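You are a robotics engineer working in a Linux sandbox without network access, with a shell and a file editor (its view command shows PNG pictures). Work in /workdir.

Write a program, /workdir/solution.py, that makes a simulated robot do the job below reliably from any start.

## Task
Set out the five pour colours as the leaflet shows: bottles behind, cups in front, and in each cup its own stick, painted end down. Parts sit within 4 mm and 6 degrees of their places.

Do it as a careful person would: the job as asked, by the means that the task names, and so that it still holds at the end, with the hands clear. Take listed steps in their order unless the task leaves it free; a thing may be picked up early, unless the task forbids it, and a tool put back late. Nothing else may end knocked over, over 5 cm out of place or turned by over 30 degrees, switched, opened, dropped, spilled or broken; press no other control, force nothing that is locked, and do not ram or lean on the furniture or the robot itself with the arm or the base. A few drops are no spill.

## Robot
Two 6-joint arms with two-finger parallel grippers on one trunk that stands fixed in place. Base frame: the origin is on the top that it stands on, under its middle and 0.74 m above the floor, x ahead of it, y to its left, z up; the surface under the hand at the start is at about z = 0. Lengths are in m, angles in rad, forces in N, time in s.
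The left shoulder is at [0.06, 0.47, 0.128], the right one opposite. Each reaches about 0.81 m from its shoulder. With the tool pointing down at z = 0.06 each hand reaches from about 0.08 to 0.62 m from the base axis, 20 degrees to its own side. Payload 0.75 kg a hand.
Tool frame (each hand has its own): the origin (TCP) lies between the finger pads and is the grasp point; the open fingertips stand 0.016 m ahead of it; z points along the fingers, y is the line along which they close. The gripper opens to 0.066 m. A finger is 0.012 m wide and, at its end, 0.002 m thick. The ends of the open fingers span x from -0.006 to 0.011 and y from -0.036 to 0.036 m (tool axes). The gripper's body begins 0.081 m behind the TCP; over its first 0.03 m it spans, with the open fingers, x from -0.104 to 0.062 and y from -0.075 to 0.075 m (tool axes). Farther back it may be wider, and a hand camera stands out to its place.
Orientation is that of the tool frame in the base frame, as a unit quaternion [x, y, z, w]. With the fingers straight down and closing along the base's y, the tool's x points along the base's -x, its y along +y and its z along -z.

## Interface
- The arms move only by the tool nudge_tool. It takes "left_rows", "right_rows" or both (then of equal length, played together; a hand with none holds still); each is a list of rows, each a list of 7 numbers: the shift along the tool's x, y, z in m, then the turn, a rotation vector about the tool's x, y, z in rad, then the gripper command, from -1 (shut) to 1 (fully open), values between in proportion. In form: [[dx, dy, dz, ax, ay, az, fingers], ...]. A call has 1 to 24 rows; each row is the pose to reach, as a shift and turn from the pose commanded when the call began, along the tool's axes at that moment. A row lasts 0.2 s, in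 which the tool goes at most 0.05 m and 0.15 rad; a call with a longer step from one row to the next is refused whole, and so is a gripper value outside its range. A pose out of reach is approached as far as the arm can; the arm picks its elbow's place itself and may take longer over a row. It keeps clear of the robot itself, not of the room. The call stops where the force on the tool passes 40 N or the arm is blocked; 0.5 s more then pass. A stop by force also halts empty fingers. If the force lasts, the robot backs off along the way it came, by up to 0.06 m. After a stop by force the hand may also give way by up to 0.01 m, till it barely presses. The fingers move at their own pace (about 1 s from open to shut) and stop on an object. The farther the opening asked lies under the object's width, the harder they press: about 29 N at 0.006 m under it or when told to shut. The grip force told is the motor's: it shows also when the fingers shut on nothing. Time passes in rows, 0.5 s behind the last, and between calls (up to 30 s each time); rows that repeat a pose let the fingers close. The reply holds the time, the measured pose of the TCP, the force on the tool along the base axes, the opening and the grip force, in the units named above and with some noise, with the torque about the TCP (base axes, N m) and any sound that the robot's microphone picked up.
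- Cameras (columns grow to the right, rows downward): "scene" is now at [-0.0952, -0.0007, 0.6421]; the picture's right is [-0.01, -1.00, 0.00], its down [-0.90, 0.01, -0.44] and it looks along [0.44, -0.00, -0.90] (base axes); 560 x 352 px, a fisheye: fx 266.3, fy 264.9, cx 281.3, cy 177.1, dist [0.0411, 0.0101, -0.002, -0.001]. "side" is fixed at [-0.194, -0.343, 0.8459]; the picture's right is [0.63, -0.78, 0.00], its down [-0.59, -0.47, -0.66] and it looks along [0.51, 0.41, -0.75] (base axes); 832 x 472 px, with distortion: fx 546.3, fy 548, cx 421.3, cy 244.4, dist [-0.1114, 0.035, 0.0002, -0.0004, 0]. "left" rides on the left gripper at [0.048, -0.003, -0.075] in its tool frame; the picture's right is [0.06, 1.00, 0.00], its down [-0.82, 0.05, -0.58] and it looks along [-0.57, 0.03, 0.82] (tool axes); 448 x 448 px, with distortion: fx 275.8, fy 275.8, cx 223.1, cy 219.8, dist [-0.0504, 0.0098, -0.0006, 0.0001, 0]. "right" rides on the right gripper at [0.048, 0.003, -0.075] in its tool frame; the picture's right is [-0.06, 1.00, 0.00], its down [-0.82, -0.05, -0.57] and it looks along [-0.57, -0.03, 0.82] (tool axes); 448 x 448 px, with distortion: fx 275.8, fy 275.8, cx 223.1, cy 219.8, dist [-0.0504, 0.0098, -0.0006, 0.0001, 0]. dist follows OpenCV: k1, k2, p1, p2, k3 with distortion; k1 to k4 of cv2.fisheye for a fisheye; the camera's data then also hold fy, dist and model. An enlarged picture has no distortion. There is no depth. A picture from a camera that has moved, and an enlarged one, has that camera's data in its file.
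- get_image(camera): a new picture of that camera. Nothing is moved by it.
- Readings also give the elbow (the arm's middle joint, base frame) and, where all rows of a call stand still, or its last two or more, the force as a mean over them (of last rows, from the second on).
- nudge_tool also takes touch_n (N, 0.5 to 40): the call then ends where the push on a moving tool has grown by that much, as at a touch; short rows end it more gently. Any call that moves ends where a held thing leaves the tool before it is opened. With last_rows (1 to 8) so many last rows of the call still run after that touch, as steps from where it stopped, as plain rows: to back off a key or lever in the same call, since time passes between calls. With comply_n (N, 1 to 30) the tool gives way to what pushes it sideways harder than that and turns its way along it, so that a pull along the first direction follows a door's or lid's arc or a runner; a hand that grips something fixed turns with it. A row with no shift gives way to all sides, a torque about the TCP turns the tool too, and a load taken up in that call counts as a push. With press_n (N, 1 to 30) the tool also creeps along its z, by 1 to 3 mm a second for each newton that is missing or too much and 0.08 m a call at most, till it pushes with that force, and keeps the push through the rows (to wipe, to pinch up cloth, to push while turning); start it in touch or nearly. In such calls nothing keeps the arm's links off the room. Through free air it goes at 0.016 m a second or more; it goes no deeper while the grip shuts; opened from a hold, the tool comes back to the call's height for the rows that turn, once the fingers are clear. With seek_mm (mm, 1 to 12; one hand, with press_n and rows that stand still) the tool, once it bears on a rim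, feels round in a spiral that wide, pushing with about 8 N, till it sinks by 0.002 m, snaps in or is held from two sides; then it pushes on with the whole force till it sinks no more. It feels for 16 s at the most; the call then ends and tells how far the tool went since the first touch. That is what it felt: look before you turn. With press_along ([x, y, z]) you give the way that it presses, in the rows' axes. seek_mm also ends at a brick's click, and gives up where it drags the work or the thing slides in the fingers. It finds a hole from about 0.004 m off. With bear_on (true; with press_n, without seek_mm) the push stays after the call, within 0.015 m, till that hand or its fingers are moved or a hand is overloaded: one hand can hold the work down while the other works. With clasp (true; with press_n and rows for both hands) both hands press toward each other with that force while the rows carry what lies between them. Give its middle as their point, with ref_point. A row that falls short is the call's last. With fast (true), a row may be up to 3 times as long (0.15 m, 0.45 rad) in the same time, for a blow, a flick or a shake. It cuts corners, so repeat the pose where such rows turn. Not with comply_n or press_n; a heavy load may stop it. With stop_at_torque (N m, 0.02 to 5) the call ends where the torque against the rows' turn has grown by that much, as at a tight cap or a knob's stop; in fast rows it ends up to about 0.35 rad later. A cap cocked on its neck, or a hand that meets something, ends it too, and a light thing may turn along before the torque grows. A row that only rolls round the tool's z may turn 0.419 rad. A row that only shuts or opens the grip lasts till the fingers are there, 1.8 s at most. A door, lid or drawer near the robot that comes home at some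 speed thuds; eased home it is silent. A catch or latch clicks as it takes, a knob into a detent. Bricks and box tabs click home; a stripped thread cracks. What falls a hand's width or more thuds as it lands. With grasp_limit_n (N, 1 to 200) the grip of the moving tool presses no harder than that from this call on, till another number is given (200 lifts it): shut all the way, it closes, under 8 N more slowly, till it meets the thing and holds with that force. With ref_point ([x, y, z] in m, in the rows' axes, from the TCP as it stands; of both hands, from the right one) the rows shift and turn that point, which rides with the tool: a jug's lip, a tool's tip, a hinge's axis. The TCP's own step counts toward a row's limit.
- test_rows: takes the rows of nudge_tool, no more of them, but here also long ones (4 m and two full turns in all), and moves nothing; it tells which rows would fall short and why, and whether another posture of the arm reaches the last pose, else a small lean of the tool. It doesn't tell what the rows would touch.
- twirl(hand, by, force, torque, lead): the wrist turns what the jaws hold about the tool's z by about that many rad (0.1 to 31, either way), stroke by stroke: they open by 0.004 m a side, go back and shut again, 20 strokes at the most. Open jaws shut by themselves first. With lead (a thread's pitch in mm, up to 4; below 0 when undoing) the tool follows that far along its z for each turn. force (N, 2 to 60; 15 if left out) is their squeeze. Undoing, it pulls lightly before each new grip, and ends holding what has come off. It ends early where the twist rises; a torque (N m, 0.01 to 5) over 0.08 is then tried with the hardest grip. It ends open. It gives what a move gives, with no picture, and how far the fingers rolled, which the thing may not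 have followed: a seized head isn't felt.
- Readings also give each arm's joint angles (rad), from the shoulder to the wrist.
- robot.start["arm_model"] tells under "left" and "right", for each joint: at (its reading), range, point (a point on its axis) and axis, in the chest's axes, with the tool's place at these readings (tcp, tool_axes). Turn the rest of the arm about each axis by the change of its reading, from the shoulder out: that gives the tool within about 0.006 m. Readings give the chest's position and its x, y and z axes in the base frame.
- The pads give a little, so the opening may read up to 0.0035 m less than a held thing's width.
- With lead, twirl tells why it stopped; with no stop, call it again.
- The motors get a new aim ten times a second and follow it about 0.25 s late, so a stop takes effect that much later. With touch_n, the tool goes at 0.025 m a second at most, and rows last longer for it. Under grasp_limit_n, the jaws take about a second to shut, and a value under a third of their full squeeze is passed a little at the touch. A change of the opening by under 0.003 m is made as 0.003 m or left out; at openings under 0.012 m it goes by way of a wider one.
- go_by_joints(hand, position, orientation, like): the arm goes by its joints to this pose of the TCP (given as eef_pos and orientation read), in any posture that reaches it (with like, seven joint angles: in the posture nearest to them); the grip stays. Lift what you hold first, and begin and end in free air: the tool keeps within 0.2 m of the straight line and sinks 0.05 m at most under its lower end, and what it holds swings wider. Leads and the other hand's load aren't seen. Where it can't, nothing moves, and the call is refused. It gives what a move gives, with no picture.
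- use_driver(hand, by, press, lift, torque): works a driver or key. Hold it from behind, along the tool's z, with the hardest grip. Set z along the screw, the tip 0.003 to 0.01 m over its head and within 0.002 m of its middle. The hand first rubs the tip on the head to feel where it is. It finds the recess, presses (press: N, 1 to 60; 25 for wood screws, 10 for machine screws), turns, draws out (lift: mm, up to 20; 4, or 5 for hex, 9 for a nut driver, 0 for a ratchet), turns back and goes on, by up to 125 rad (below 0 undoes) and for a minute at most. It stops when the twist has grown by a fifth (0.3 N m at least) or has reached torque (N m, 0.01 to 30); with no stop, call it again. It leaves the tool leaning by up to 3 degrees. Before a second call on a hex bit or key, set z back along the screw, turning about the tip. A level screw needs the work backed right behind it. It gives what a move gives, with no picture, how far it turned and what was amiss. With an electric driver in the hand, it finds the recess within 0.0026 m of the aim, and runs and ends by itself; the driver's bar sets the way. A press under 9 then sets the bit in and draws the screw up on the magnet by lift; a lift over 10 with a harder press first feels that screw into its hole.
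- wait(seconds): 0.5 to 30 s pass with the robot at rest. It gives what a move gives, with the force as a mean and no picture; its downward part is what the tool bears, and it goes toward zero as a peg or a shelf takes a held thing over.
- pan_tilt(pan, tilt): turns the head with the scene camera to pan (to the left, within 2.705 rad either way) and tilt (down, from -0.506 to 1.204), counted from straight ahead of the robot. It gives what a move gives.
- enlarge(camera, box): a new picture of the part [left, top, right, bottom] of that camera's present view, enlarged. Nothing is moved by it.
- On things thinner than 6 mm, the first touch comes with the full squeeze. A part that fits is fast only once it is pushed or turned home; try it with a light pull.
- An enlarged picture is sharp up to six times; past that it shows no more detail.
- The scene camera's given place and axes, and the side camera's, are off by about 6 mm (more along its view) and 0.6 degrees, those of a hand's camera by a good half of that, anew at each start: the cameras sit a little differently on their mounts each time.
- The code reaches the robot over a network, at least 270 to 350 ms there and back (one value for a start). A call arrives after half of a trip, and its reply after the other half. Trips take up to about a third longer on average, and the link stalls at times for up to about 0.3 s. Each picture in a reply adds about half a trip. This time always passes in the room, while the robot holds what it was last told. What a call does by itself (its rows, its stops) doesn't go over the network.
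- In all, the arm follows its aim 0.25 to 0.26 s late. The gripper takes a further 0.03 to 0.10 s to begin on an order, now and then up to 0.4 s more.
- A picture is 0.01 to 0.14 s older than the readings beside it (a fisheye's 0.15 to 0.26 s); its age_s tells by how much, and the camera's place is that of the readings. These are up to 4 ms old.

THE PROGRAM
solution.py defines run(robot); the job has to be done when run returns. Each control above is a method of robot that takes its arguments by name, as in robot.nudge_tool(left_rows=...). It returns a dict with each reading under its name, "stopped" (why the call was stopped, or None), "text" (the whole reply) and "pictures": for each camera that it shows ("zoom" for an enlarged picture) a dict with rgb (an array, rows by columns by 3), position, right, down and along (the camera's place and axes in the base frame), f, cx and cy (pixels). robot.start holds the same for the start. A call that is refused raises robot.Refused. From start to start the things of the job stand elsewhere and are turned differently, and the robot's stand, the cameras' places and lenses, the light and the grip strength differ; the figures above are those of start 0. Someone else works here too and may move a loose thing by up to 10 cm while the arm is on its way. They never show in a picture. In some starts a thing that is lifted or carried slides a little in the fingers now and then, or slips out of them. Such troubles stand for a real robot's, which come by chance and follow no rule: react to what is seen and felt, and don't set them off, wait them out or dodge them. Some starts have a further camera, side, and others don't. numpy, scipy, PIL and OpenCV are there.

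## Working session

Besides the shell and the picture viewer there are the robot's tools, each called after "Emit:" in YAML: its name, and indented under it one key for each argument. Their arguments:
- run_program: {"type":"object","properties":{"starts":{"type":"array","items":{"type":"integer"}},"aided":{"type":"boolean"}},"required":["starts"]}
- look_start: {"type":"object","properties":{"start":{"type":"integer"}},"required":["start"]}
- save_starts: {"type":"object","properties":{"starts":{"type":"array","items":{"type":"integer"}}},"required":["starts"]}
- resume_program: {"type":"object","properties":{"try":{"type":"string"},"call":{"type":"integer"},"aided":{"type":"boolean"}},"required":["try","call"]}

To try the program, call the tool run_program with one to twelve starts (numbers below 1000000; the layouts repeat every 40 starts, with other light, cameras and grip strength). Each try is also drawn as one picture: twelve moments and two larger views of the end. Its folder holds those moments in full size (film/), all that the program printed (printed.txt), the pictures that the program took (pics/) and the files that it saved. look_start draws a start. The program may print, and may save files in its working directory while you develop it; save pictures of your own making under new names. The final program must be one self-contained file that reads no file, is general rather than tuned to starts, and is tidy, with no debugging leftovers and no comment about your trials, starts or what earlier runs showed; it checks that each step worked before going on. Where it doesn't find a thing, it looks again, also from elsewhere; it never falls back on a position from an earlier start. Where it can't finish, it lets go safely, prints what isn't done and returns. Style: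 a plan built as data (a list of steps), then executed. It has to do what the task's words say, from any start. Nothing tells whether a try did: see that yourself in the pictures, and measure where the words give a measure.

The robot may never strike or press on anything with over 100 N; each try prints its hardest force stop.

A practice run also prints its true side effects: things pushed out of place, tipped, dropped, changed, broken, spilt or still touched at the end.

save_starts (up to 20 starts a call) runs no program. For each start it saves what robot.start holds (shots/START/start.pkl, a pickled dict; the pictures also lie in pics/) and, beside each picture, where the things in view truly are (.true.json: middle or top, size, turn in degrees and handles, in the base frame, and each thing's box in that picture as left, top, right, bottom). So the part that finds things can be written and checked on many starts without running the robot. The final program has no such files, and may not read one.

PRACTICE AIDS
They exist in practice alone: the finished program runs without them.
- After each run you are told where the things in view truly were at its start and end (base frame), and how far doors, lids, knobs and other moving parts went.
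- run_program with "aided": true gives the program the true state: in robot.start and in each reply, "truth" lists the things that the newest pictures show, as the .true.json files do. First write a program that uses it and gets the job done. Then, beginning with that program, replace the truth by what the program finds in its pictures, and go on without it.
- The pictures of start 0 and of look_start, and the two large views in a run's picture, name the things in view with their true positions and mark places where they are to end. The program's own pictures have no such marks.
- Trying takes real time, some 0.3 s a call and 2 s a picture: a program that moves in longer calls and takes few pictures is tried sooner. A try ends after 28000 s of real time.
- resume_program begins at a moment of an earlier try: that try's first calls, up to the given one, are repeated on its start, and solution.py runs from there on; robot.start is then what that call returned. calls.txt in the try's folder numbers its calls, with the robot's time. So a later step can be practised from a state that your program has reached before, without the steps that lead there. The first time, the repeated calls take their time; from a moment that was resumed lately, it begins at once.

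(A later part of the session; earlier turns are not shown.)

```bash
cd /workdir/dev; cat src/30_shapes.py src/40_kinematics.py
```

```text
# ---------------------------------------------------------------- shapes

def socket_centre(kind, column):
    """In the tray's axes; column 0 is the leftmost."""
    return np.array([RINGS[kind].x, (2 - column) * PITCH, BOARD_TOP])


def tray_outline(_eye):
    edges = []
    for (kind, ring), column in itertools.product(RINGS.items(), range(5)):
        for radius, way in ((ring.inner, -1), (ring.outer, 1)):
            edge = hoop(ring.top - BOARD_TOP, radius, "light", (way, 0), n=36)
            edges.append(edge._replace(points=edge.points + socket_centre(kind, column)))
    return edges


def ring_middles():
    return np.concatenate([circle(ring.top - BOARD_TOP, (ring.inner + ring.outer) / 2, 14) + socket_centre(kind, column)
                           for kind, ring in RINGS.items() for column in range(5)])


def tray_solids(tray):
    rings = [cylinder(tray @ pose(socket_centre(kind, column)), 0, ring.top - BOARD_TOP, ring.outer)
             for kind, ring in RINGS.items() for column in range(5)]
    return rings + [box(tray, Z * BOARD_TOP / 2, [*BOARD_HALF, BOARD_TOP / 2])]


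def best_on_rings(view, guesses, rings):
    """The guess of the tray's pose that puts these points of its rings on bright bands."""
    width = 0.0035 * view.scale(guesses[len(guesses) // 2][:3, 3])
    bands = cv2.GaussianBlur(view.ridges(min(width, 9)), (0, 0), 2) - 0.05 * (1 - view.map("robot"))
    scores = []
    for part in np.array_split(guesses, len(guesses) // 2000 + 1):
        uv = view.px(apply(part, rings))
        scores.append((sample(bands, uv) * view.holds(uv)).sum(1))
    return guesses[np.concatenate(scores).argmax()]


def on_card(spots):
    spots = np.asarray(spots, float)
    return 0.004 * Z + spots[..., :1] * Y + spots[..., 1:] * (turn(Y * CARD_LEAN) @ Z)


def card_outline(_eye):
    edges = []
    for ((left, low), (right, high)), way in ((((CARD_HALF, 0.003), (-CARD_HALF, CARD_LENGTH)), 1), (CARD_PLAN, -1)):
        corners = on_card([(left, low), (right, low), (right, high), (left, high)])
        for start, end in zip(corners, np.roll(corners, -1, 0)):
            outward = unit((start + end) / 2 - corners.mean(0))
            edges.append(line(start + (end - start) / 20, end - (end - start) / 20, way * outward, "light", 9))
    return edges


def card_solids(card):
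    leaning = box(card @ pose(R=turn(Y * CARD_LEAN)), [0.03, 0, CARD_LENGTH / 2], [0.03, CARD_HALF, CARD_LENGTH / 2])
    return [leaning, box(card, [0.16, 0, 0.13], [0.04, CARD_HALF, 0.13])]


def finger_outline(_eye):
    """The edges round the open fingertips as the hand's camera sees them, in tool axes."""
    edges = []
    for side in (-1, 1):
        near, far, top, under = np.array(FINGER_CORNERS) * [1, side, 1]
        edges += [line(near + 0.1 * (top - near), top, X, "shade", 14),
                  line(near + 0.2 * (far - near), near + 0.8 * (far - near), -side * Y, "shade", 8),
                  line(far + 0.1 * (under - far), under, -side * Y, "shade", 14)]
    return edges


def cup_radius(z):
    return CUP_FOOT_R + (CUP_TOP_R - CUP_FOOT_R) * z / CUP_H


def leaning_stick():
    """A stick's pose in its cup as the leaflet draws it: leaning to the left, face up."""
    return pose(STICK_FOOT, about(X, -STICK_LEAN) @ about(Z, np.pi / 2))


def stick_corners(low, high):
    return grid([-STICK_T / 2, STICK_T / 2], [-STICK_W / 2, STICK_W / 2], [low, high])


class Thing:
    """A bottle, cup or stick: its shape, its colour and where it was last seen."""

    def __init__(self, kind, colour):
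        self.kind, self.colour, self.T = kind, colour, None

    def __str__(self):
        return f"the {self.colour} {self.kind}"

    def solids(self, T=None):
        T = self.T if T is None else T
        if self.kind == "bottle":
            return [cylinder(T, 0, CAP_FROM, BOTTLE_R), cylinder(T, CAP_FROM, BOTTLE_H, CAP_R)]
        if self.kind == "cup":
            return [cylinder(T, 0, CUP_H / 2, cup_radius(CUP_H / 2)), cylinder(T, CUP_H / 2, CUP_H, CUP_RIM_R)]
        return [box(T, [0, 0, STICK_L / 2], [STICK_T / 2, STICK_W / 2, STICK_L / 2])]

    def spheres(self):
        """Rows of centre and radius that fill the thing, in its own axes."""
        if self.kind == "stick":
            return grid([0], [-0.004, 0.004], np.linspace(0.003, STICK_L - 0.003, 15), [0.003])
        levels = ([(z, BOTTLE_R) for z in (0.005, 0.03, 0.055, 0.08)] if self.kind == "bottle"
                  else [(z, cup_radius(z) + 0.001) for z in (0.005, 0.025, 0.045, 0.065)])
        return np.concatenate([np.c_[circle(z, r - 0.005, 8), np.full(8, 0.005)] for z, r in levels])

    def patches(self):
        """Convex parts from foot to top, each with 1 if painted, 0 if not, and None if it may be either."""
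        def part(low, high):
            return np.concatenate([circle(*low, 16), circle(*high, 16)])

        if self.kind == "bottle":
            return [(part((0, BOTTLE_R), (LABEL_FROM, BOTTLE_R)), 1),
                    (part((LABEL_FROM, BOTTLE_R), (LABEL_TO, BOTTLE_R)), 0),
                    (part((LABEL_TO, BOTTLE_R), (SHOULDER, BOTTLE_R)), 1),
                    (part((CAP_FROM, CAP_R), (BOTTLE_H, CAP_R)), 0)]
        if self.kind == "cup":
            return [(part((0, CUP_FOOT_R), (CUP_PAINT, cup_radius(CUP_PAINT))), 1)]
        return [(stick_corners(0, RACK_TOP - RACK_FLOOR), None), (stick_corners(RACK_TOP - RACK_FLOOR, STICK_PAINT), 1)]

    def outline(self, eye):
        paint = self.colour
        if self.kind == "bottle":
            return [hoop(BOTTLE_HEEL, BOTTLE_R, paint, (0, -1), eye, 1),
                    hoop(LABEL_FROM, BOTTLE_R, "light", (0, -1), eye, 1),
                    hoop(LABEL_TO, BOTTLE_R, "light", (0, 1), eye, 1),
                    hoop(SHOULDER, BOTTLE_R, paint, (1, 0), eye, -1),
                    hoop(CAP_FROM, CAP_R, paint, (0, 1), eye, 1),
                    hoop(BOTTLE_H - 0.0005, CAP_R, "dim", (1, 0), eye, -1),
                    *flanks((LABEL_FROM + 0.002, BOTTLE_R), (LABEL_TO - 0.002, BOTTLE_R), "warm", eye),
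                    *flanks((LABEL_TO + 0.002, BOTTLE_R), (SHOULDER - 0.002, BOTTLE_R), paint, eye)]
        if self.kind == "cup":
            sides = flanks((0.004, cup_radius(0.004)), (0.04, cup_radius(0.04)), "any", eye, 5)
            foot = [hoop(0.001, CUP_FOOT_R, name, (1, 0), eye, 1) for name in (paint, "light") if sides]
            return bead(CUP_H, CUP_RIM_R - CUP_BEAD, CUP_BEAD, eye) + sides + foot
        edges = []
        for side in (-1, 1):
            y = side * STICK_W / 2
            edges += [line([0, y, 0.008], [0, y, STICK_PAINT - 0.008], side * Y, "any", 16),
                      line([0, y, STICK_PAINT + 0.008], [0, y, STICK_L - 0.008], side * Y, "any", 12)]
        outward = np.array([[0, np.cos(a), np.sin(a)] for a in np.linspace(0.4, np.pi - 0.4, 9)])
        top, tip = outward * STICK_W / 2 + Z * (STICK_L - STICK_W / 2), (Z - outward) * STICK_W / 2
        edges += [Edge(top, np.cross(X, outward), outward, "any"), Edge(tip, np.cross(X, outward), -outward, "any")]
        return [thickened(edge, STICK_T, eye) for edge in edges]

    def lying(self):
        """Its pose when it lies on the table with its top toward x."""
        if self.kind == "cup":
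            taper = np.arctan2(CUP_RIM_R - CUP_FOOT_R, CUP_H)
            return pose(Z * CUP_FOOT_R * np.cos(taper), turn(Y * (np.pi / 2 - taper)))
        return pose(Z * (BOTTLE_R if self.kind == "bottle" else STICK_T / 2), turn(Y * np.pi / 2))

    def own_blockers(self, T):
        """The cap hides part of a bottle's own outline."""
        return [cylinder(T, CAP_FROM + 0.002, BOTTLE_H - 0.001, CAP_R - 0.0005)] if self.kind == "bottle" else []


def uncovered(view, solids, point):
    """Marks the pixels in which neither the robot nor one of these solids stands before that point."""
    mask = 1 - view.map("robot")
    for T, half, radius in solids:
        if 0.04 < (T[:3, 3] - view.eye) @ view.T[:3, 2] and norm(T[:3, 3] - view.eye) < norm(point - view.eye):
            shell = (grid(*np.c_[-half, half])[:, None] + circle(0, radius, 12)).reshape(-1, 3)
            hull = cv2.convexHull(view.px(apply(T, shell)).astype(np.float32))[:, 0]
            cv2.fillConvexPoly(mask, np.round(np.clip(hull, -4000, 4000)).astype(np.int32), 0.0)
    return mask


def likeness(view, thing, T, mask):
    """Overlap (0 to 1) of the thing's paint, were it at T, with that paint in the picture; and the share in sight."""
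    patches = thing.patches()[::1 if apply(inv(T), view.eye)[2] > 0.05 else -1]
    hulls = [(cv2.convexHull(view.px(apply(T, points)).astype(np.float32))[:, 0], kind) for points, kind in patches]
    corners = np.concatenate([hull for hull, _ in hulls])
    border = 0.008 * view.scale(T[:3, 3])
    low, high = np.floor(corners.min(0) - border).astype(int), np.ceil(corners.max(0) + border).astype(int)
    start, end = np.maximum(low, 0), np.minimum(high, view.size)
    if (end <= start).any() or (high - low).max() > 2 * view.size.max():
        return 0.0, 0.0
    drawn = np.zeros((high - low)[::-1], np.uint8)
    for hull, kind in hulls:
        cv2.fillConvexPoly(drawn, np.round((hull - low) * 16).astype(np.int32), 2 if kind is None else kind, shift=4)
    whole = (drawn == 1).sum()
    drawn = drawn[start[1] - low[1]:end[1] - low[1], start[0] - low[0]:end[0] - low[0]]
    window = np.s_[start[1]:end[1], start[0]:end[0]]
    paint, painted = view.paint(thing.colour)[window], drawn == 1
    counts = (drawn < 2) * np.maximum(mask[window], paint)
    union = (counts * np.maximum(paint, painted)).sum()
    return (counts * paint * painted).sum() / (union + 0.1 * whole + 1), (counts * painted).sum() / (whole + 1)
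# ---------------------------------------------------------------- the arms' build

SHOULDERS = {"left": np.array([0.06, 0.47, 0.128]), "right": np.array([0.06, -0.47, 0.128])}
UPPER_ARM, FOREARM, HAND = np.array([0.05955, 0, 0.3]), 0.3, 0.1998
TOOL_AXES = np.array([[0, 0, 1.0], [0, 1, 0], [-1, 0, 0]])
DOWN = np.diag([-1.0, 1, -1])
JOINT_RANGES = np.array([[-2.4, -1.7, 0.45, -2.3, 0.3, -2.85], [2.4, 1.12, 2.95, 2.3, 2.08, 2.85]])
JOINT_LEVERS = np.array([0.5, 0.5, 0.4, 0.25, 0.25, 0.2])


def chain(side, q):
    """Elbow, wrist and the tool's pose, for any number of postures."""
    upper = about(Z, q[..., 0]) @ about(Y, q[..., 1])
    fore = upper @ about(Y, q[..., 2] - np.pi / 2)
    hand = fore @ about(X, q[..., 3]) @ about(Y, q[..., 4]) @ about(X, q[..., 5])
    elbow = SHOULDERS[side] + upper @ UPPER_ARM
    wrist = elbow + FOREARM * fore[..., 0]
    return elbow, wrist, pose(wrist + HAND * hand[..., 0], hand @ TOOL_AXES)


def posture(side, T):
    """The joint angles, elbow up, for any number of tool poses; out of reach, the elbow comes out straight."""
    x, y, z = np.moveaxis(T[..., :3, 3] - HAND * T[..., :3, 2] - SHOULDERS[side], -1, 0)
    upper, crook = norm(UPPER_ARM), np.arctan2(UPPER_ARM[0], UPPER_ARM[2])
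    bend = np.arccos(np.clip((x * x + y * y + z * z - upper ** 2 - FOREARM ** 2) / (2 * upper * FOREARM), -1, 1))
    waist, elbow = np.arctan2(y, x), bend + crook
    shoulder = np.arctan2(np.hypot(x, y), z) - np.arctan2(FOREARM * np.sin(bend), upper + FOREARM * np.cos(bend)) - crook
    W = about(Y, np.pi / 2 - shoulder - elbow) @ about(Z, -waist) @ T[..., :3, :3] @ TOOL_AXES.T
    wrist = [np.arctan2(W[..., 1, 0], -W[..., 2, 0]), np.arccos(np.clip(W[..., 0, 0], -1, 1)),
             np.arctan2(W[..., 0, 1], W[..., 0, 2])]
    return np.stack([waist, shoulder, elbow, *wrist], -1)


def leeway(q):
    """How far each posture is from the ends of the joints' ranges; negative beyond them."""
    return np.minimum(q - JOINT_RANGES[0], JOINT_RANGES[1] - q).min(-1)


def joint_line(a, b, step):
    n = int(np.ceil(norm((b - a) * JOINT_LEVERS) / step)) + 1
    return np.linspace(a, b, n + 1)[1:]


def finger_solids(T, opening):
    solids = []
    for side, (tip, root) in itertools.product((-1, 1), zip(FINGER_SLICES, FINGER_SLICES[1:])):
        back = FINGER_SLICES[0] - (tip + root) / 2
        width, thickness = min(0.0052 + 0.31 * back, 0.026), min(0.0015 + 0.18 * back, 0.013)
        centre = [PAD_X, side * (opening / 2 + thickness), (tip + root) / 2]
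        solids.append(box(T, centre, [width, thickness, (tip - root) / 2]))
    return solids


def gripper_solids(T, opening):
    body = [box(T, (np.array(low) + high) / 2, (np.array(high) - low) / 2) for low, high in GRIPPER_BOXES]
    return finger_solids(T, opening) + body


def filling(solids):
    """Rows of centre and radius of spheres that fill these boxes."""
    rows = []
    for T, half, _ in solids:
        radius = min(0.012, half.min())
        counts = np.ceil(2 * (half - radius) / max(1.6 * radius, 0.006)).astype(int) + 1
        centres = grid(*(np.linspace(-h, h, n) for h, n in zip(half - radius, counts)))
        rows.append(np.c_[apply(T, centres), np.full(len(centres), radius + 0.0005)])
    return np.concatenate(rows)


def hand_spheres(opening):
    return np.r_[filling(gripper_solids(np.eye(4), opening)), grid([0], [0], [-0.16, -0.2], [0.038])]


def rod(start, end, radius):
    return cylinder(pose(start, swing(Z, unit(end - start))), -radius / 2, norm(end - start) + radius / 2, radius)


def plinth(side):
    T = pose(SHOULDERS[side] * [1, 1, 0])
    return [cylinder(T, 0, 0.025, 0.108), cylinder(T, 0, 0.16, 0.07)]
```

```bash
cd /workdir/dev; cat src/50_arm.py
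```

```text
# ---------------------------------------------------------------- an arm

# Command less reading at which each joint comes to rest, going down and going up; and how far that may vary.
SLACK = np.array([[-2.5, -21, -18, -3, -2, -3], [2.5, -3, -4, 3, 4, 3]]) * 1e-3
SLACK_RANGE = np.array([14, 35, 35, 14, 20, 14]) * 1e-3
# Spread of the faults that set the true tool off its reading: base pose, joint zeros, tool pose.
FAULT_SPREAD = np.array([12, 12, 8, 10, 10, 15, 12, 12, 12, 60, 60, 60, 1.5, 1.5, 3, 5, 5, 5]) * 1e-3
Sighting = namedtuple("Sighting", "q camera covariance")


class Arm:
    """Moves in true poses: it learns its faults from sightings of the tray and leads its joints by their slack."""

    def __init__(self, robot, side):
        self.robot, self.side = robot, side
        self.faults, self.slack, self.sightings = np.zeros(18), SLACK.copy(), []
        self.command, self.anchored, self.white = None, False, None
        self.opening, self.load, self.hold, self.how = FULL_OPEN, None, None, None
        self.note(robot.start)
        self.mount = inv(self.reading) @ camera_pose(robot.start["pictures"][side])

    def note(self, reply):
        R = Rotation.from_quat(reply[f"{self.side}_orientation"]).as_matrix()
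        self.reading = pose(reply[f"{self.side}_eef_pos"], R)
        self.q = posture(self.side, self.reading)
        self.width = reply[f"{self.side}_grip_width"]

    def pose_at(self, q, faults=None):
        base, zeros, tool = np.split(self.faults if faults is None else faults, 3)
        return twist(base) @ chain(self.side, q + zeros)[2] @ twist(tool)

    def joints_for(self, T):
        base, zeros, tool = np.split(self.faults, 3)
        return posture(self.side, inv(twist(base)) @ T @ inv(twist(tool))) - zeros

    @property
    def T(self):
        return self.pose_at(self.q)

    def solids(self, loaded=True):
        (elbow, wrist, _), T = chain(self.side, self.q), self.T
        links = [rod(SHOULDERS[self.side], elbow, 0.05), rod(elbow, wrist, 0.035), cylinder(T, -0.23, -0.135, 0.037)]
        return links + gripper_solids(T, self.width) + (self.load.solids(T @ self.hold) if self.load and loaded else [])

    def spheres(self):
        """The hand and what it holds, in tool axes."""
        parts = [hand_spheres(max(self.width, self.opening))]
        if self.load:
            held = self.load.spheres()
            parts.append(np.c_[apply(self.hold, held[:, :3]), held[:, 3]])
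        return np.concatenate(parts)

    def clearance(self, q, spheres, solids):
        """The gap that hand and forearm keep in each of these postures."""
        elbow, wrist, _ = chain(self.side, q)
        forearm = np.linspace(elbow, wrist, 7, axis=-2)
        hand = distance(apply(self.pose_at(q), spheres[:, :3]), solids + plinth(self.side)) - spheres[:, 3]
        return np.minimum(hand.min(-1), distance(forearm, solids).min(-1) - 0.04)

    # ---- moving

    def anchor(self):
        """Rows count from the commanded pose, which is known again after a move by joints."""
        T = chain(self.side, self.q + SLACK.mean(0))[2]
        try:
            self.note(self.robot.go_by_joints(hand=self.side, position=T[:3, 3].tolist(),
                                              orientation=Rotation.from_matrix(T[:3, :3]).as_quat().tolist()))
            self.command, self.anchored = T, True
        except self.robot.Refused:
            pass

    def send(self, commands, **options):
        if self.command is None:
            self.command = chain(self.side, self.q + SLACK.mean(0))[2]
        poses = [self.command]
        for T in commands:
            start, step = poses[-1], offset(poses[-1], T)
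            parts = int(max(norm(step[:3]) / 0.048, norm(step[3:]) / 0.125)) + 1
            poses += [between(start, T, (i + 1) / parts) for i in range(parts)]
        for batch in np.array_split(np.array(poses[1:]), (len(poses) + 14) // 16):
            local = inv(self.command) @ batch
            fingers = np.full(len(batch), np.clip(2 * self.opening / FULL_OPEN - 1, -1, 1))
            rows = np.c_[local[:, :3, 3], turn_of(local[:, :3, :3]), fingers]
            reply = self.robot.nudge_tool(**{f"{self.side}_rows": rows.tolist()}, **options)
            self.note(reply)
            self.command = batch[-1]
            if reply["stopped"]:
                self.command, self.anchored = None, False
                raise Trouble(f"the {self.side} arm stopped: {reply['stopped']}")

    def follow(self, path, gain=1.0):
        """Goes through these postures, and learns the slack with that gain from where it comes to rest."""
        at, way, aims = self.q, np.zeros(6, int), []
        aim = self.q + self.slack.mean(0) if self.command is None else posture(self.side, self.command)
        for goal in path:
            moving = abs(goal - at) > 0.0004
            turning = moving & (np.sign(goal - at) != way)
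            way = np.where(moving, np.sign(goal - at), way).astype(int)
            lead = np.where(way > 0, self.slack[1], self.slack[0])
            if turning[:3].any() and not aims:
                aims.append(np.where(moving, at + lead, aim))
            at, aim = np.where(moving, goal, at), np.where(moving, goal + lead, aim)
            aims.append(aim)
        self.send(chain(self.side, np.array(aims + [aim]))[2])
        seen = np.clip(aim - self.q, SLACK - SLACK_RANGE, SLACK + SLACK_RANGE)
        self.slack += gain * np.array([way < 0, way > 0]) * (seen - self.slack)

    def straight(self, start, end):
        gap = offset(start, end)
        n = int(max(norm(gap[:3]) / 0.007, norm(gap[3:]) / 0.06)) + 1
        path = self.joints_for(np.array([between(start, end, (i + 1) / n) for i in range(n)]))
        if leeway(path).min() < min(-0.12, leeway(self.q) - 0.01):
            raise Trouble(f"the {self.side} arm is at the end of its reach")
        return list(path)

    def run_up(self, T, onward):
        """Postures that bring the hand to T with every joint running as it will in going on from there."""
        goal = self.joints_for(T)
        run = self.joints_for(shifted(T, 0.008 * unit(onward))) - goal
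        back = goal - np.copysign(np.maximum(abs(run), 0.004), run)
        return [back, back, *np.linspace(back, goal, 4)[1:]]

    def glide(self, T, gain=1.0):
        self.follow(self.straight(self.T, T), gain)

    def enter(self, start, end):
        """Goes from a pose at which it has settled straight on to another, where it may touch something."""
        self.follow(self.run_up(start, (end - start)[:3, 3]) + self.straight(start, end), 0)

    def miss(self, T, point=np.zeros(3)):
        """How far that point of the tool is from where T would have it."""
        return apply(T, point) - apply(self.T, point)

    def is_at(self, T, onward, tolerance, point=np.zeros(3)):
        miss = self.miss(T, point)
        return norm(np.cross(miss, unit(onward))) < tolerance and norm(miss) < 2 * tolerance

    def settle(self, T, onward, tolerance, point=np.zeros(3), gains=(1, 0.6, 0.5)):
        """Comes to T in the direction onward, several times if need be, until it knows its slack there."""
        for gain in gains:
            self.follow(self.run_up(T, onward), gain)
            if self.is_at(T, onward, tolerance, point):
                return

    def set_fingers(self, opening, **options):
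        self.opening = opening
        self.send([chain(self.side, self.q + SLACK.mean(0))[2] if self.command is None else self.command], **options)

    # ---- seeing

    def look(self):
        view = View(self.robot.get_image(camera=self.side)["pictures"][self.side], self.T @ self.mount, self.white)
        self.white = view.white
        return view

    def find_fingers(self, view):
        """Sets the camera's mount by the open fingertips in its picture."""
        view.T = self.mount
        T = snap(view, finger_outline, pose(grid(steps(0.012, 0.0004), steps(0.012, 0.0004), [0])))
        fit = fit_outline(view, finger_outline, T, pose(view.eye), [0.0035] * 3 + [0.006] * 3, reaches=(8, 5, 3, 2, 1.5))
        if fit.share > 0.7:
            self.mount = inv(fit.T) @ self.mount
        view.T = self.T @ self.mount
        return fit.share > 0.7

    def learn(self, view, tray, solids):
        """Refits the arm's faults with this picture of the tray; tells whether the tray was recognised."""
        doubt = [0.2, 0.06, 0.04, 0.03, 0.016][min(len(self.sightings), 4)]
        hand = pose(self.T[:3, 3])
        swings = Rotation.from_rotvec(grid(*[steps(doubt, min(doubt / 4, 0.016))] * 3)).as_matrix()
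        guesses = hand @ pose(R=swings) @ inv(hand) @ tray
        rings = ring_middles()
        rings = rings[unblocked(apply(tray, rings), view.eye, solids)]
        fit = fit_outline(view, tray_outline, best_on_rings(view, guesses, rings), hand,
                          [0.01] * 3 + [0.04] * 3, solids, reaches=(7, 5, 3, 2, 1.5))
        if fit.matched < 70 or fit.share < 0.55:
            return False
        self.sightings.append(Sighting(self.q, tray @ inv(fit.T) @ view.T, inv(fit.information)))
        q, cameras, covariances = (np.array(column) for column in zip(*self.sightings))
        noise = np.diag(np.square([0.0005] * 3 + [0.002] * 3)) * np.r_[np.ones(len(q) - 1), 0.04][:, None, None]
        weights = inv(np.linalg.cholesky(covariances + noise))

        def misses(scaled):
            gaps = offset(self.pose_at(q, scaled * FAULT_SPREAD), cameras @ inv(self.mount))
            return np.r_[(weights @ gaps[..., None]).ravel(), scaled]

        self.faults = least_squares(misses, self.faults / FAULT_SPREAD, loss="soft_l1", f_scale=2.5).x * FAULT_SPREAD
        view.T = self.T @ self.mount
        return True
```

```bash
cd /workdir/dev; cat src/60_finding.py
```

```text
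# ---------------------------------------------------------------- finding things

HEAD_POSES = [(0.2, 0.92), (0.6, 0.95), (-0.3, 0.95)]
WORK_DEPTH = 0.665
Match = namedtuple("Match", "score thing T")


class Head:
    def __init__(self, robot):
        self.robot, self.mount, self.wide = robot, np.eye(4), None

    def view(self, picture):
        return View(picture, camera_pose(picture) @ self.mount, self.wide and self.wide.white)

    def face(self, pan, tilt):
        self.robot.pan_tilt(pan=pan, tilt=tilt)
        self.look()

    def look(self):
        self.wide = self.view(self.robot.get_image(camera="scene")["pictures"]["scene"])
        return self.wide

    def zoom(self, point, radius):
        point = np.asarray(point, float)
        half = int(np.clip(radius * self.wide.f[0] / norm(point - self.wide.eye), 46, self.wide.size.min() / 2 - 2))
        centre = np.clip(self.wide.px(point), half, self.wide.size - 1 - half).astype(int)
        corners = np.r_[centre - half, centre + half].tolist()
        return self.view(self.robot.enlarge(camera="scene", box=corners)["pictures"]["zoom"])


def flat_poses(xs, ys, yaws):
    x, y, yaw = grid(xs, ys, yaws).T
    return pose(np.c_[x, y, np.zeros_like(x)], about(Z, yaw))


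def find_tray(view, around, reach):
    """The tray's pose as that picture has it, within reach of a point; or None."""
    guesses = flat_poses(around[0] + steps(reach[0], 0.005), around[1] + steps(reach[1], 0.005), steps(0.2, 0.025))
    T = best_on_rings(view, guesses, ring_middles())
    fit = fit_outline(view, tray_outline, T, T, [0.01] * 5 + [0.1], reaches=(5, 4, 3, 2, 1.5))
    return fit.T if fit.share > 0.6 else None


def find_card(view):
    """The leaflet's pose, or None."""
    edges = card_outline(None)
    points, across = (np.concatenate([edge[i][::2] for edge in edges]) for i in (0, 2))
    light = cv2.GaussianBlur(view.map("light"), (0, 0), 1.5)
    guesses = flat_poses(np.arange(0.44, 0.72, 0.007), np.arange(-0.2, 0.42, 0.007), steps(0.5, 0.035))
    scores = []
    for part in np.array_split(guesses, 60):
        inside, outside = (view.px(apply(part, points + side * 0.008 * across)) for side in (-1, 1))
        scores.append((np.clip(sample(light, inside) - sample(light, outside), -0.1, 0.2) * view.holds(outside)).sum(1))
    T = guesses[np.concatenate(scores).argmax()]
    fit = fit_outline(view, card_outline, T, T, [0.02, 0.02, 0.003, 0.005, 0.01, 0.1], reaches=(8, 5, 3, 2))
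    return fit.T if fit.share > 0.5 else None


def read_card(view, card):
    """The colours from left to right, or None if the leaflet's pictures do not agree on them."""
    places = np.array([np.linspace(left, right, 5) for left, right in CARD_ROWS])
    uv = view.px(apply(card, on_card(places[:, :, None] + grid(steps(0.004, 0.001), steps(0.004, 0.001)))))
    votes = np.stack([sample(view.paint(colour), uv).mean((0, 2)) for colour in PAINTS], 1)
    columns, colours = linear_sum_assignment(-votes)
    agreed = (votes.argmax(1) == colours) & (votes[columns, colours] > 0.1)
    return [list(PAINTS)[i] for i in colours] if agreed.sum() >= 4 else None


def paint_blobs(view, colour, least):
    """The middles of the largest patches of that paint; least is an area in square metres."""
    mask = cv2.morphologyEx((view.paint(colour) > 0.5).astype(np.uint8), cv2.MORPH_OPEN, np.ones((2, 2)))
    _, _, stats, middles = cv2.connectedComponentsWithStats(mask)
    largest = 1 + np.argsort(-stats[1:, cv2.CC_STAT_AREA])[:8]
    return [middles[i] for i in largest
            if stats[i, cv2.CC_STAT_AREA] > least * view.scale(view.on_level(middles[i], 0.03)) ** 2]


def climb(score, T, turning):
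    """Slides a pose over the table, and turns it if asked to, for as long as the score grows."""
    best = score(T)
    for size in (0.006, 0.003, 0.0015):
        for _ in range(6):
            middle = pose(apply(T, Z * 0.04))
            tries = [shifted(T, way * size) for way in (X, -X, Y, -Y)]
            tries += [middle @ pose(R=turn(Z * way * 35 * size)) @ inv(middle) @ T for way in (-1, 1) if turning]
            scores = [score(guess) for guess in tries]
            if max(scores) <= best:
                break
            best, T = max(scores), tries[int(np.argmax(scores))]
    return best, T


class Scene:
    """What has been seen of the table, in axes in which it is level; a thing's T is None while held or lost."""

    def __init__(self, head):
        self.head = head
        self.things = {(kind, colour): Thing(kind, colour) for kind in PAINT_LEVELS for colour in PAINTS}
        self.tray = self.rack = self.card = self.order = None

    def loose_solids(self, without=None):
        return [solid for thing in self.things.values() if thing.T is not None and thing is not without
                for solid in thing.solids()]

    def solids(self, without=None):
        solids = [box(np.eye(4), [0.3, 0, -0.5], [2, 2, 0.5]), cylinder(np.eye(4), 0, 0.8, 0.05)]
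        solids += [box(np.eye(4), [WORK_DEPTH + 0.5, 0, 0], [0.5, 2, 2])] + self.loose_solids(without)
        solids += [] if self.tray is None else tray_solids(self.tray)
        solids += [] if self.card is None else card_solids(self.card)
        return solids + ([] if self.rack is None else [box(self.rack, Z * RACK_TOP / 2, [*RACK_HALF, RACK_TOP / 2])])

    def floor(self, spot):
        on_tray = (abs(apply(inv(self.tray), spot)[:2]) < BOARD_HALF).all()
        return spot * [1, 1, 0] + Z * BOARD_TOP * on_tray

    def survey(self):
        for pan, tilt in HEAD_POSES:
            self.head.face(pan, tilt)
            if self.tray is None:
                self.level()
            if self.tray is not None:
                if self.order is None:
                    self.read_leaflet()
                self.scan([thing for thing in self.things.values() if thing.T is None])
            if self.order and all(thing.T is not None for thing in self.things.values()):
                break
        if self.order is None:
            raise Trouble("the tray or the leaflet was not found")
        feet = np.array([thing.T[:3, 3] for thing in self.things.values() if thing.kind == "stick" and thing.T is not None])
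        if len(feet):
            self.rack = pose((feet.min(0) + feet.max(0)) / 2 * [1, 1, 0], self.tray[:3, :3])

    def level(self):
        """Finds the tray, and corrects the head camera's mount so that the tray lies flat on the table."""
        rough = find_tray(self.head.zoom([0.3, 0.1, 0], 0.42), (0.3, 0.1), (0.1, 0.16))
        if rough is not None:
            view = self.head.zoom(rough[:3, 3], 0.24)
            seen = find_tray(view, rough[:3, 3], (0.015, 0.015))
            if seen is not None:
                self.tray = pose(seen[:3, 3] * [1, 1, 0], swing(seen[:3, 2], Z) @ seen[:3, :3])
                self.head.mount = self.head.mount @ inv(view.T) @ self.tray @ inv(seen) @ view.T
                self.head.look()

    def read_leaflet(self):
        card = find_card(self.head.zoom([0.62, 0.1, 0.12], 0.5))
        if card is not None:
            view = self.head.zoom(apply(card, on_card([0, CARD_LENGTH / 2])), 0.24)
            self.card = fit_outline(view, card_outline, card, card, [0.005] * 5 + [0.02], reaches=(5, 3, 2)).T
            self.order = read_card(view, self.card)

    def matches(self, view, colour, wanted, lying):
        """For each patch of that paint, the kind of thing and the pose that explain it best."""
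        found = []
        for uv in paint_blobs(view, colour, 8e-5):
            spot = view.on_level(uv, 0.04)
            if not (0 < spot[0] < WORK_DEPTH and abs(spot[1]) < 0.75) or self.printed(view, uv):
                continue
            others = [solid for thing in self.things.values() if thing.T is not None and thing.colour != colour
                      for solid in thing.solids()]
            mask, best = uncovered(view, others, spot), Match(0.0, None, None)
            for thing in (self.things[kind, colour] for kind in PAINT_LEVELS):
                def score(T):
                    overlap, in_sight = likeness(view, thing, T, mask)
                    return overlap * min(in_sight + 0.3, 1)

                if thing not in wanted:
                    if thing.T is not None and norm(view.px(apply(thing.T, Z * 0.04)) - uv) < 0.04 * view.scale(spot):
                        best = max(best, Match(score(thing.T) + 0.05, thing, thing.T), key=lambda match: match.score)
                    continue
                for guesses, flat in self.resting_poses(view, uv, thing, lying):
                    scores = [score(T) for T in guesses]
                    if max(scores) > 0.15:
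                        value, T = climb(score, guesses[int(np.argmax(scores))], flat)
                        best = max(best, Match(value * (0.9 if flat else 1), thing, T), key=lambda match: match.score)
            if best.thing in wanted:
                found.append(best)
        return found

    def printed(self, view, uv):
        """Whether that pixel shows one of the leaflet's pictures."""
        if self.card is None:
            return False
        corners = on_card([(0.2, 0.035), (-0.2, 0.035), (-0.2, CARD_LENGTH), (0.2, CARD_LENGTH)])
        outline = view.px(apply(self.card, corners)).astype(np.float32)
        return cv2.pointPolygonTest(outline, tuple(map(float, uv)), False) > 0 and view.on_level(uv, 0.07)[0] > self.card[0, 3]

    def resting_poses(self, view, uv, thing, lying):
        levels = PAINT_LEVELS[thing.kind]
        feet = [self.floor(view.on_level(uv, z + self.floor(view.on_level(uv, z))[2])) for z in levels]
        yield [pose(foot + Z * RACK_FLOOR * (thing.kind == "stick"), self.tray[:3, :3]) for foot in feet], False
        if lying:
            spot = self.floor(view.on_level(uv, thing.lying()[2, 3]))
            yield [shifted(T, spot - T[:3, 2] * [1, 1, 0] * z)
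                   for T in pose(R=about(Z, np.arange(16) * np.pi / 8)) @ thing.lying() for z in levels], True

    def search(self, views, wanted, lying=False, least=0.4):
        """Gives each wanted thing the pose of its best match, if that is good enough."""
        for colour in {thing.colour for thing in wanted}:
            found = [match for view in views for match in self.matches(view, colour, wanted, lying)]
            for match in sorted(found, key=lambda match: match.score):
                if match.score > least:
                    match.thing.T = match.T

    def scan(self, wanted, lying=False):
        views = [self.head.zoom([0.33, y, 0.03], 0.29) for y in (0.45, 0.1, -0.25)]
        self.search(views, wanted, lying)
        self.search(views, [thing for thing in wanted if thing.T is None], lying, 0.3)

    def measure(self, view, thing, T, reach):
        """The thing's pose, if the picture shows it standing or lying within reach of T."""
        solids = self.solids(thing)[3:] + thing.own_blockers(T)
        T = snap(view, thing.outline, shifted(T, grid(steps(reach, 0.001), steps(reach, 0.001), [0])), solids)
        if lean_of(T) > 0.8:
            spread = [0.005, 0.005, 0.0015, 0.02, 0.02, 0.15]
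        else:
            spread = [0.004, 0.004, 0.001, 0.06, 0.02, 0.02] if thing.kind == "stick" else [0.005, 0.005, 0.0015] + [0.008] * 3
        fit = fit_outline(view, thing.outline, T, pose(T[:3, 3]), spread, solids, (5, 3, 2, 1.5))
        overlap, _ = likeness(view, thing, fit.T, uncovered(view, self.loose_solids(thing), fit.T[:3, 3]))
        return fit.T if fit.share > 0.35 and overlap > 0.15 else None

    def in_cup(self, stick):
        cup = self.things["cup", stick.colour].T
        return stick.kind == "stick" and cup is not None and norm((stick.T - cup)[:2, 3]) < CUP_FOOT_R

    def measure_in_cup(self, stick):
        """The stick's pose, if the head sees it leaning in its cup."""
        cup = self.things["cup", stick.colour]
        view = self.head.zoom(apply(cup.T, Z * 0.07), 0.1)
        foot, solids, fits = pose(cup.T[:3, 3], self.tray[:3, :3]), cup.solids()[:1], []
        x, y, tilt = grid(steps(0.004, 0.001), steps(0.004, 0.001), steps(0.06, 0.02)).T
        for heading in np.radians([0, *np.outer(np.arange(12, 181, 12), [1, -1]).ravel()]):
            guesses = foot @ pose(R=about(Z, heading)) @ pose(np.c_[x, y, 0 * x], about(X, tilt)) @ leaning_stick()
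            T = snap(view, stick.outline, guesses, solids, 1)
            fits.append(fit_outline(view, stick.outline, T, pose(T[:3, 3]), [0.003, 0.003, 0.0005, 0.04, 0.04, 0.04], solids))
            if fits[-1].share > 0.85:
                break
        best = max(fits, key=lambda fit: fit.share)
        return best.T if best.share > 0.65 else None

    def absent(self, view, thing, hands):
        """Whether the picture shows the thing's place clearly, but not the thing."""
        mask = uncovered(view, self.loose_solids(thing) + hands, apply(thing.T, Z * 0.04))
        overlap, in_sight = likeness(view, thing, thing.T, mask)
        return in_sight > 0.6 and overlap < 0.2

    def review(self, hands):
        """Looks whether everything is still where it was; gives the things that are not, found anew or lost."""
        wide, moved = self.head.look(), []
        for thing in self.things.values():
            if thing.T is not None and not self.in_cup(thing) and self.absent(wide, thing, hands):
                view = self.head.zoom(apply(thing.T, Z * 0.04), 0.19)
                if self.absent(view, thing, hands):
                    thing.T = None
                    self.search([view], [thing], lying=True)
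                    moved.append(thing)
        return moved
```

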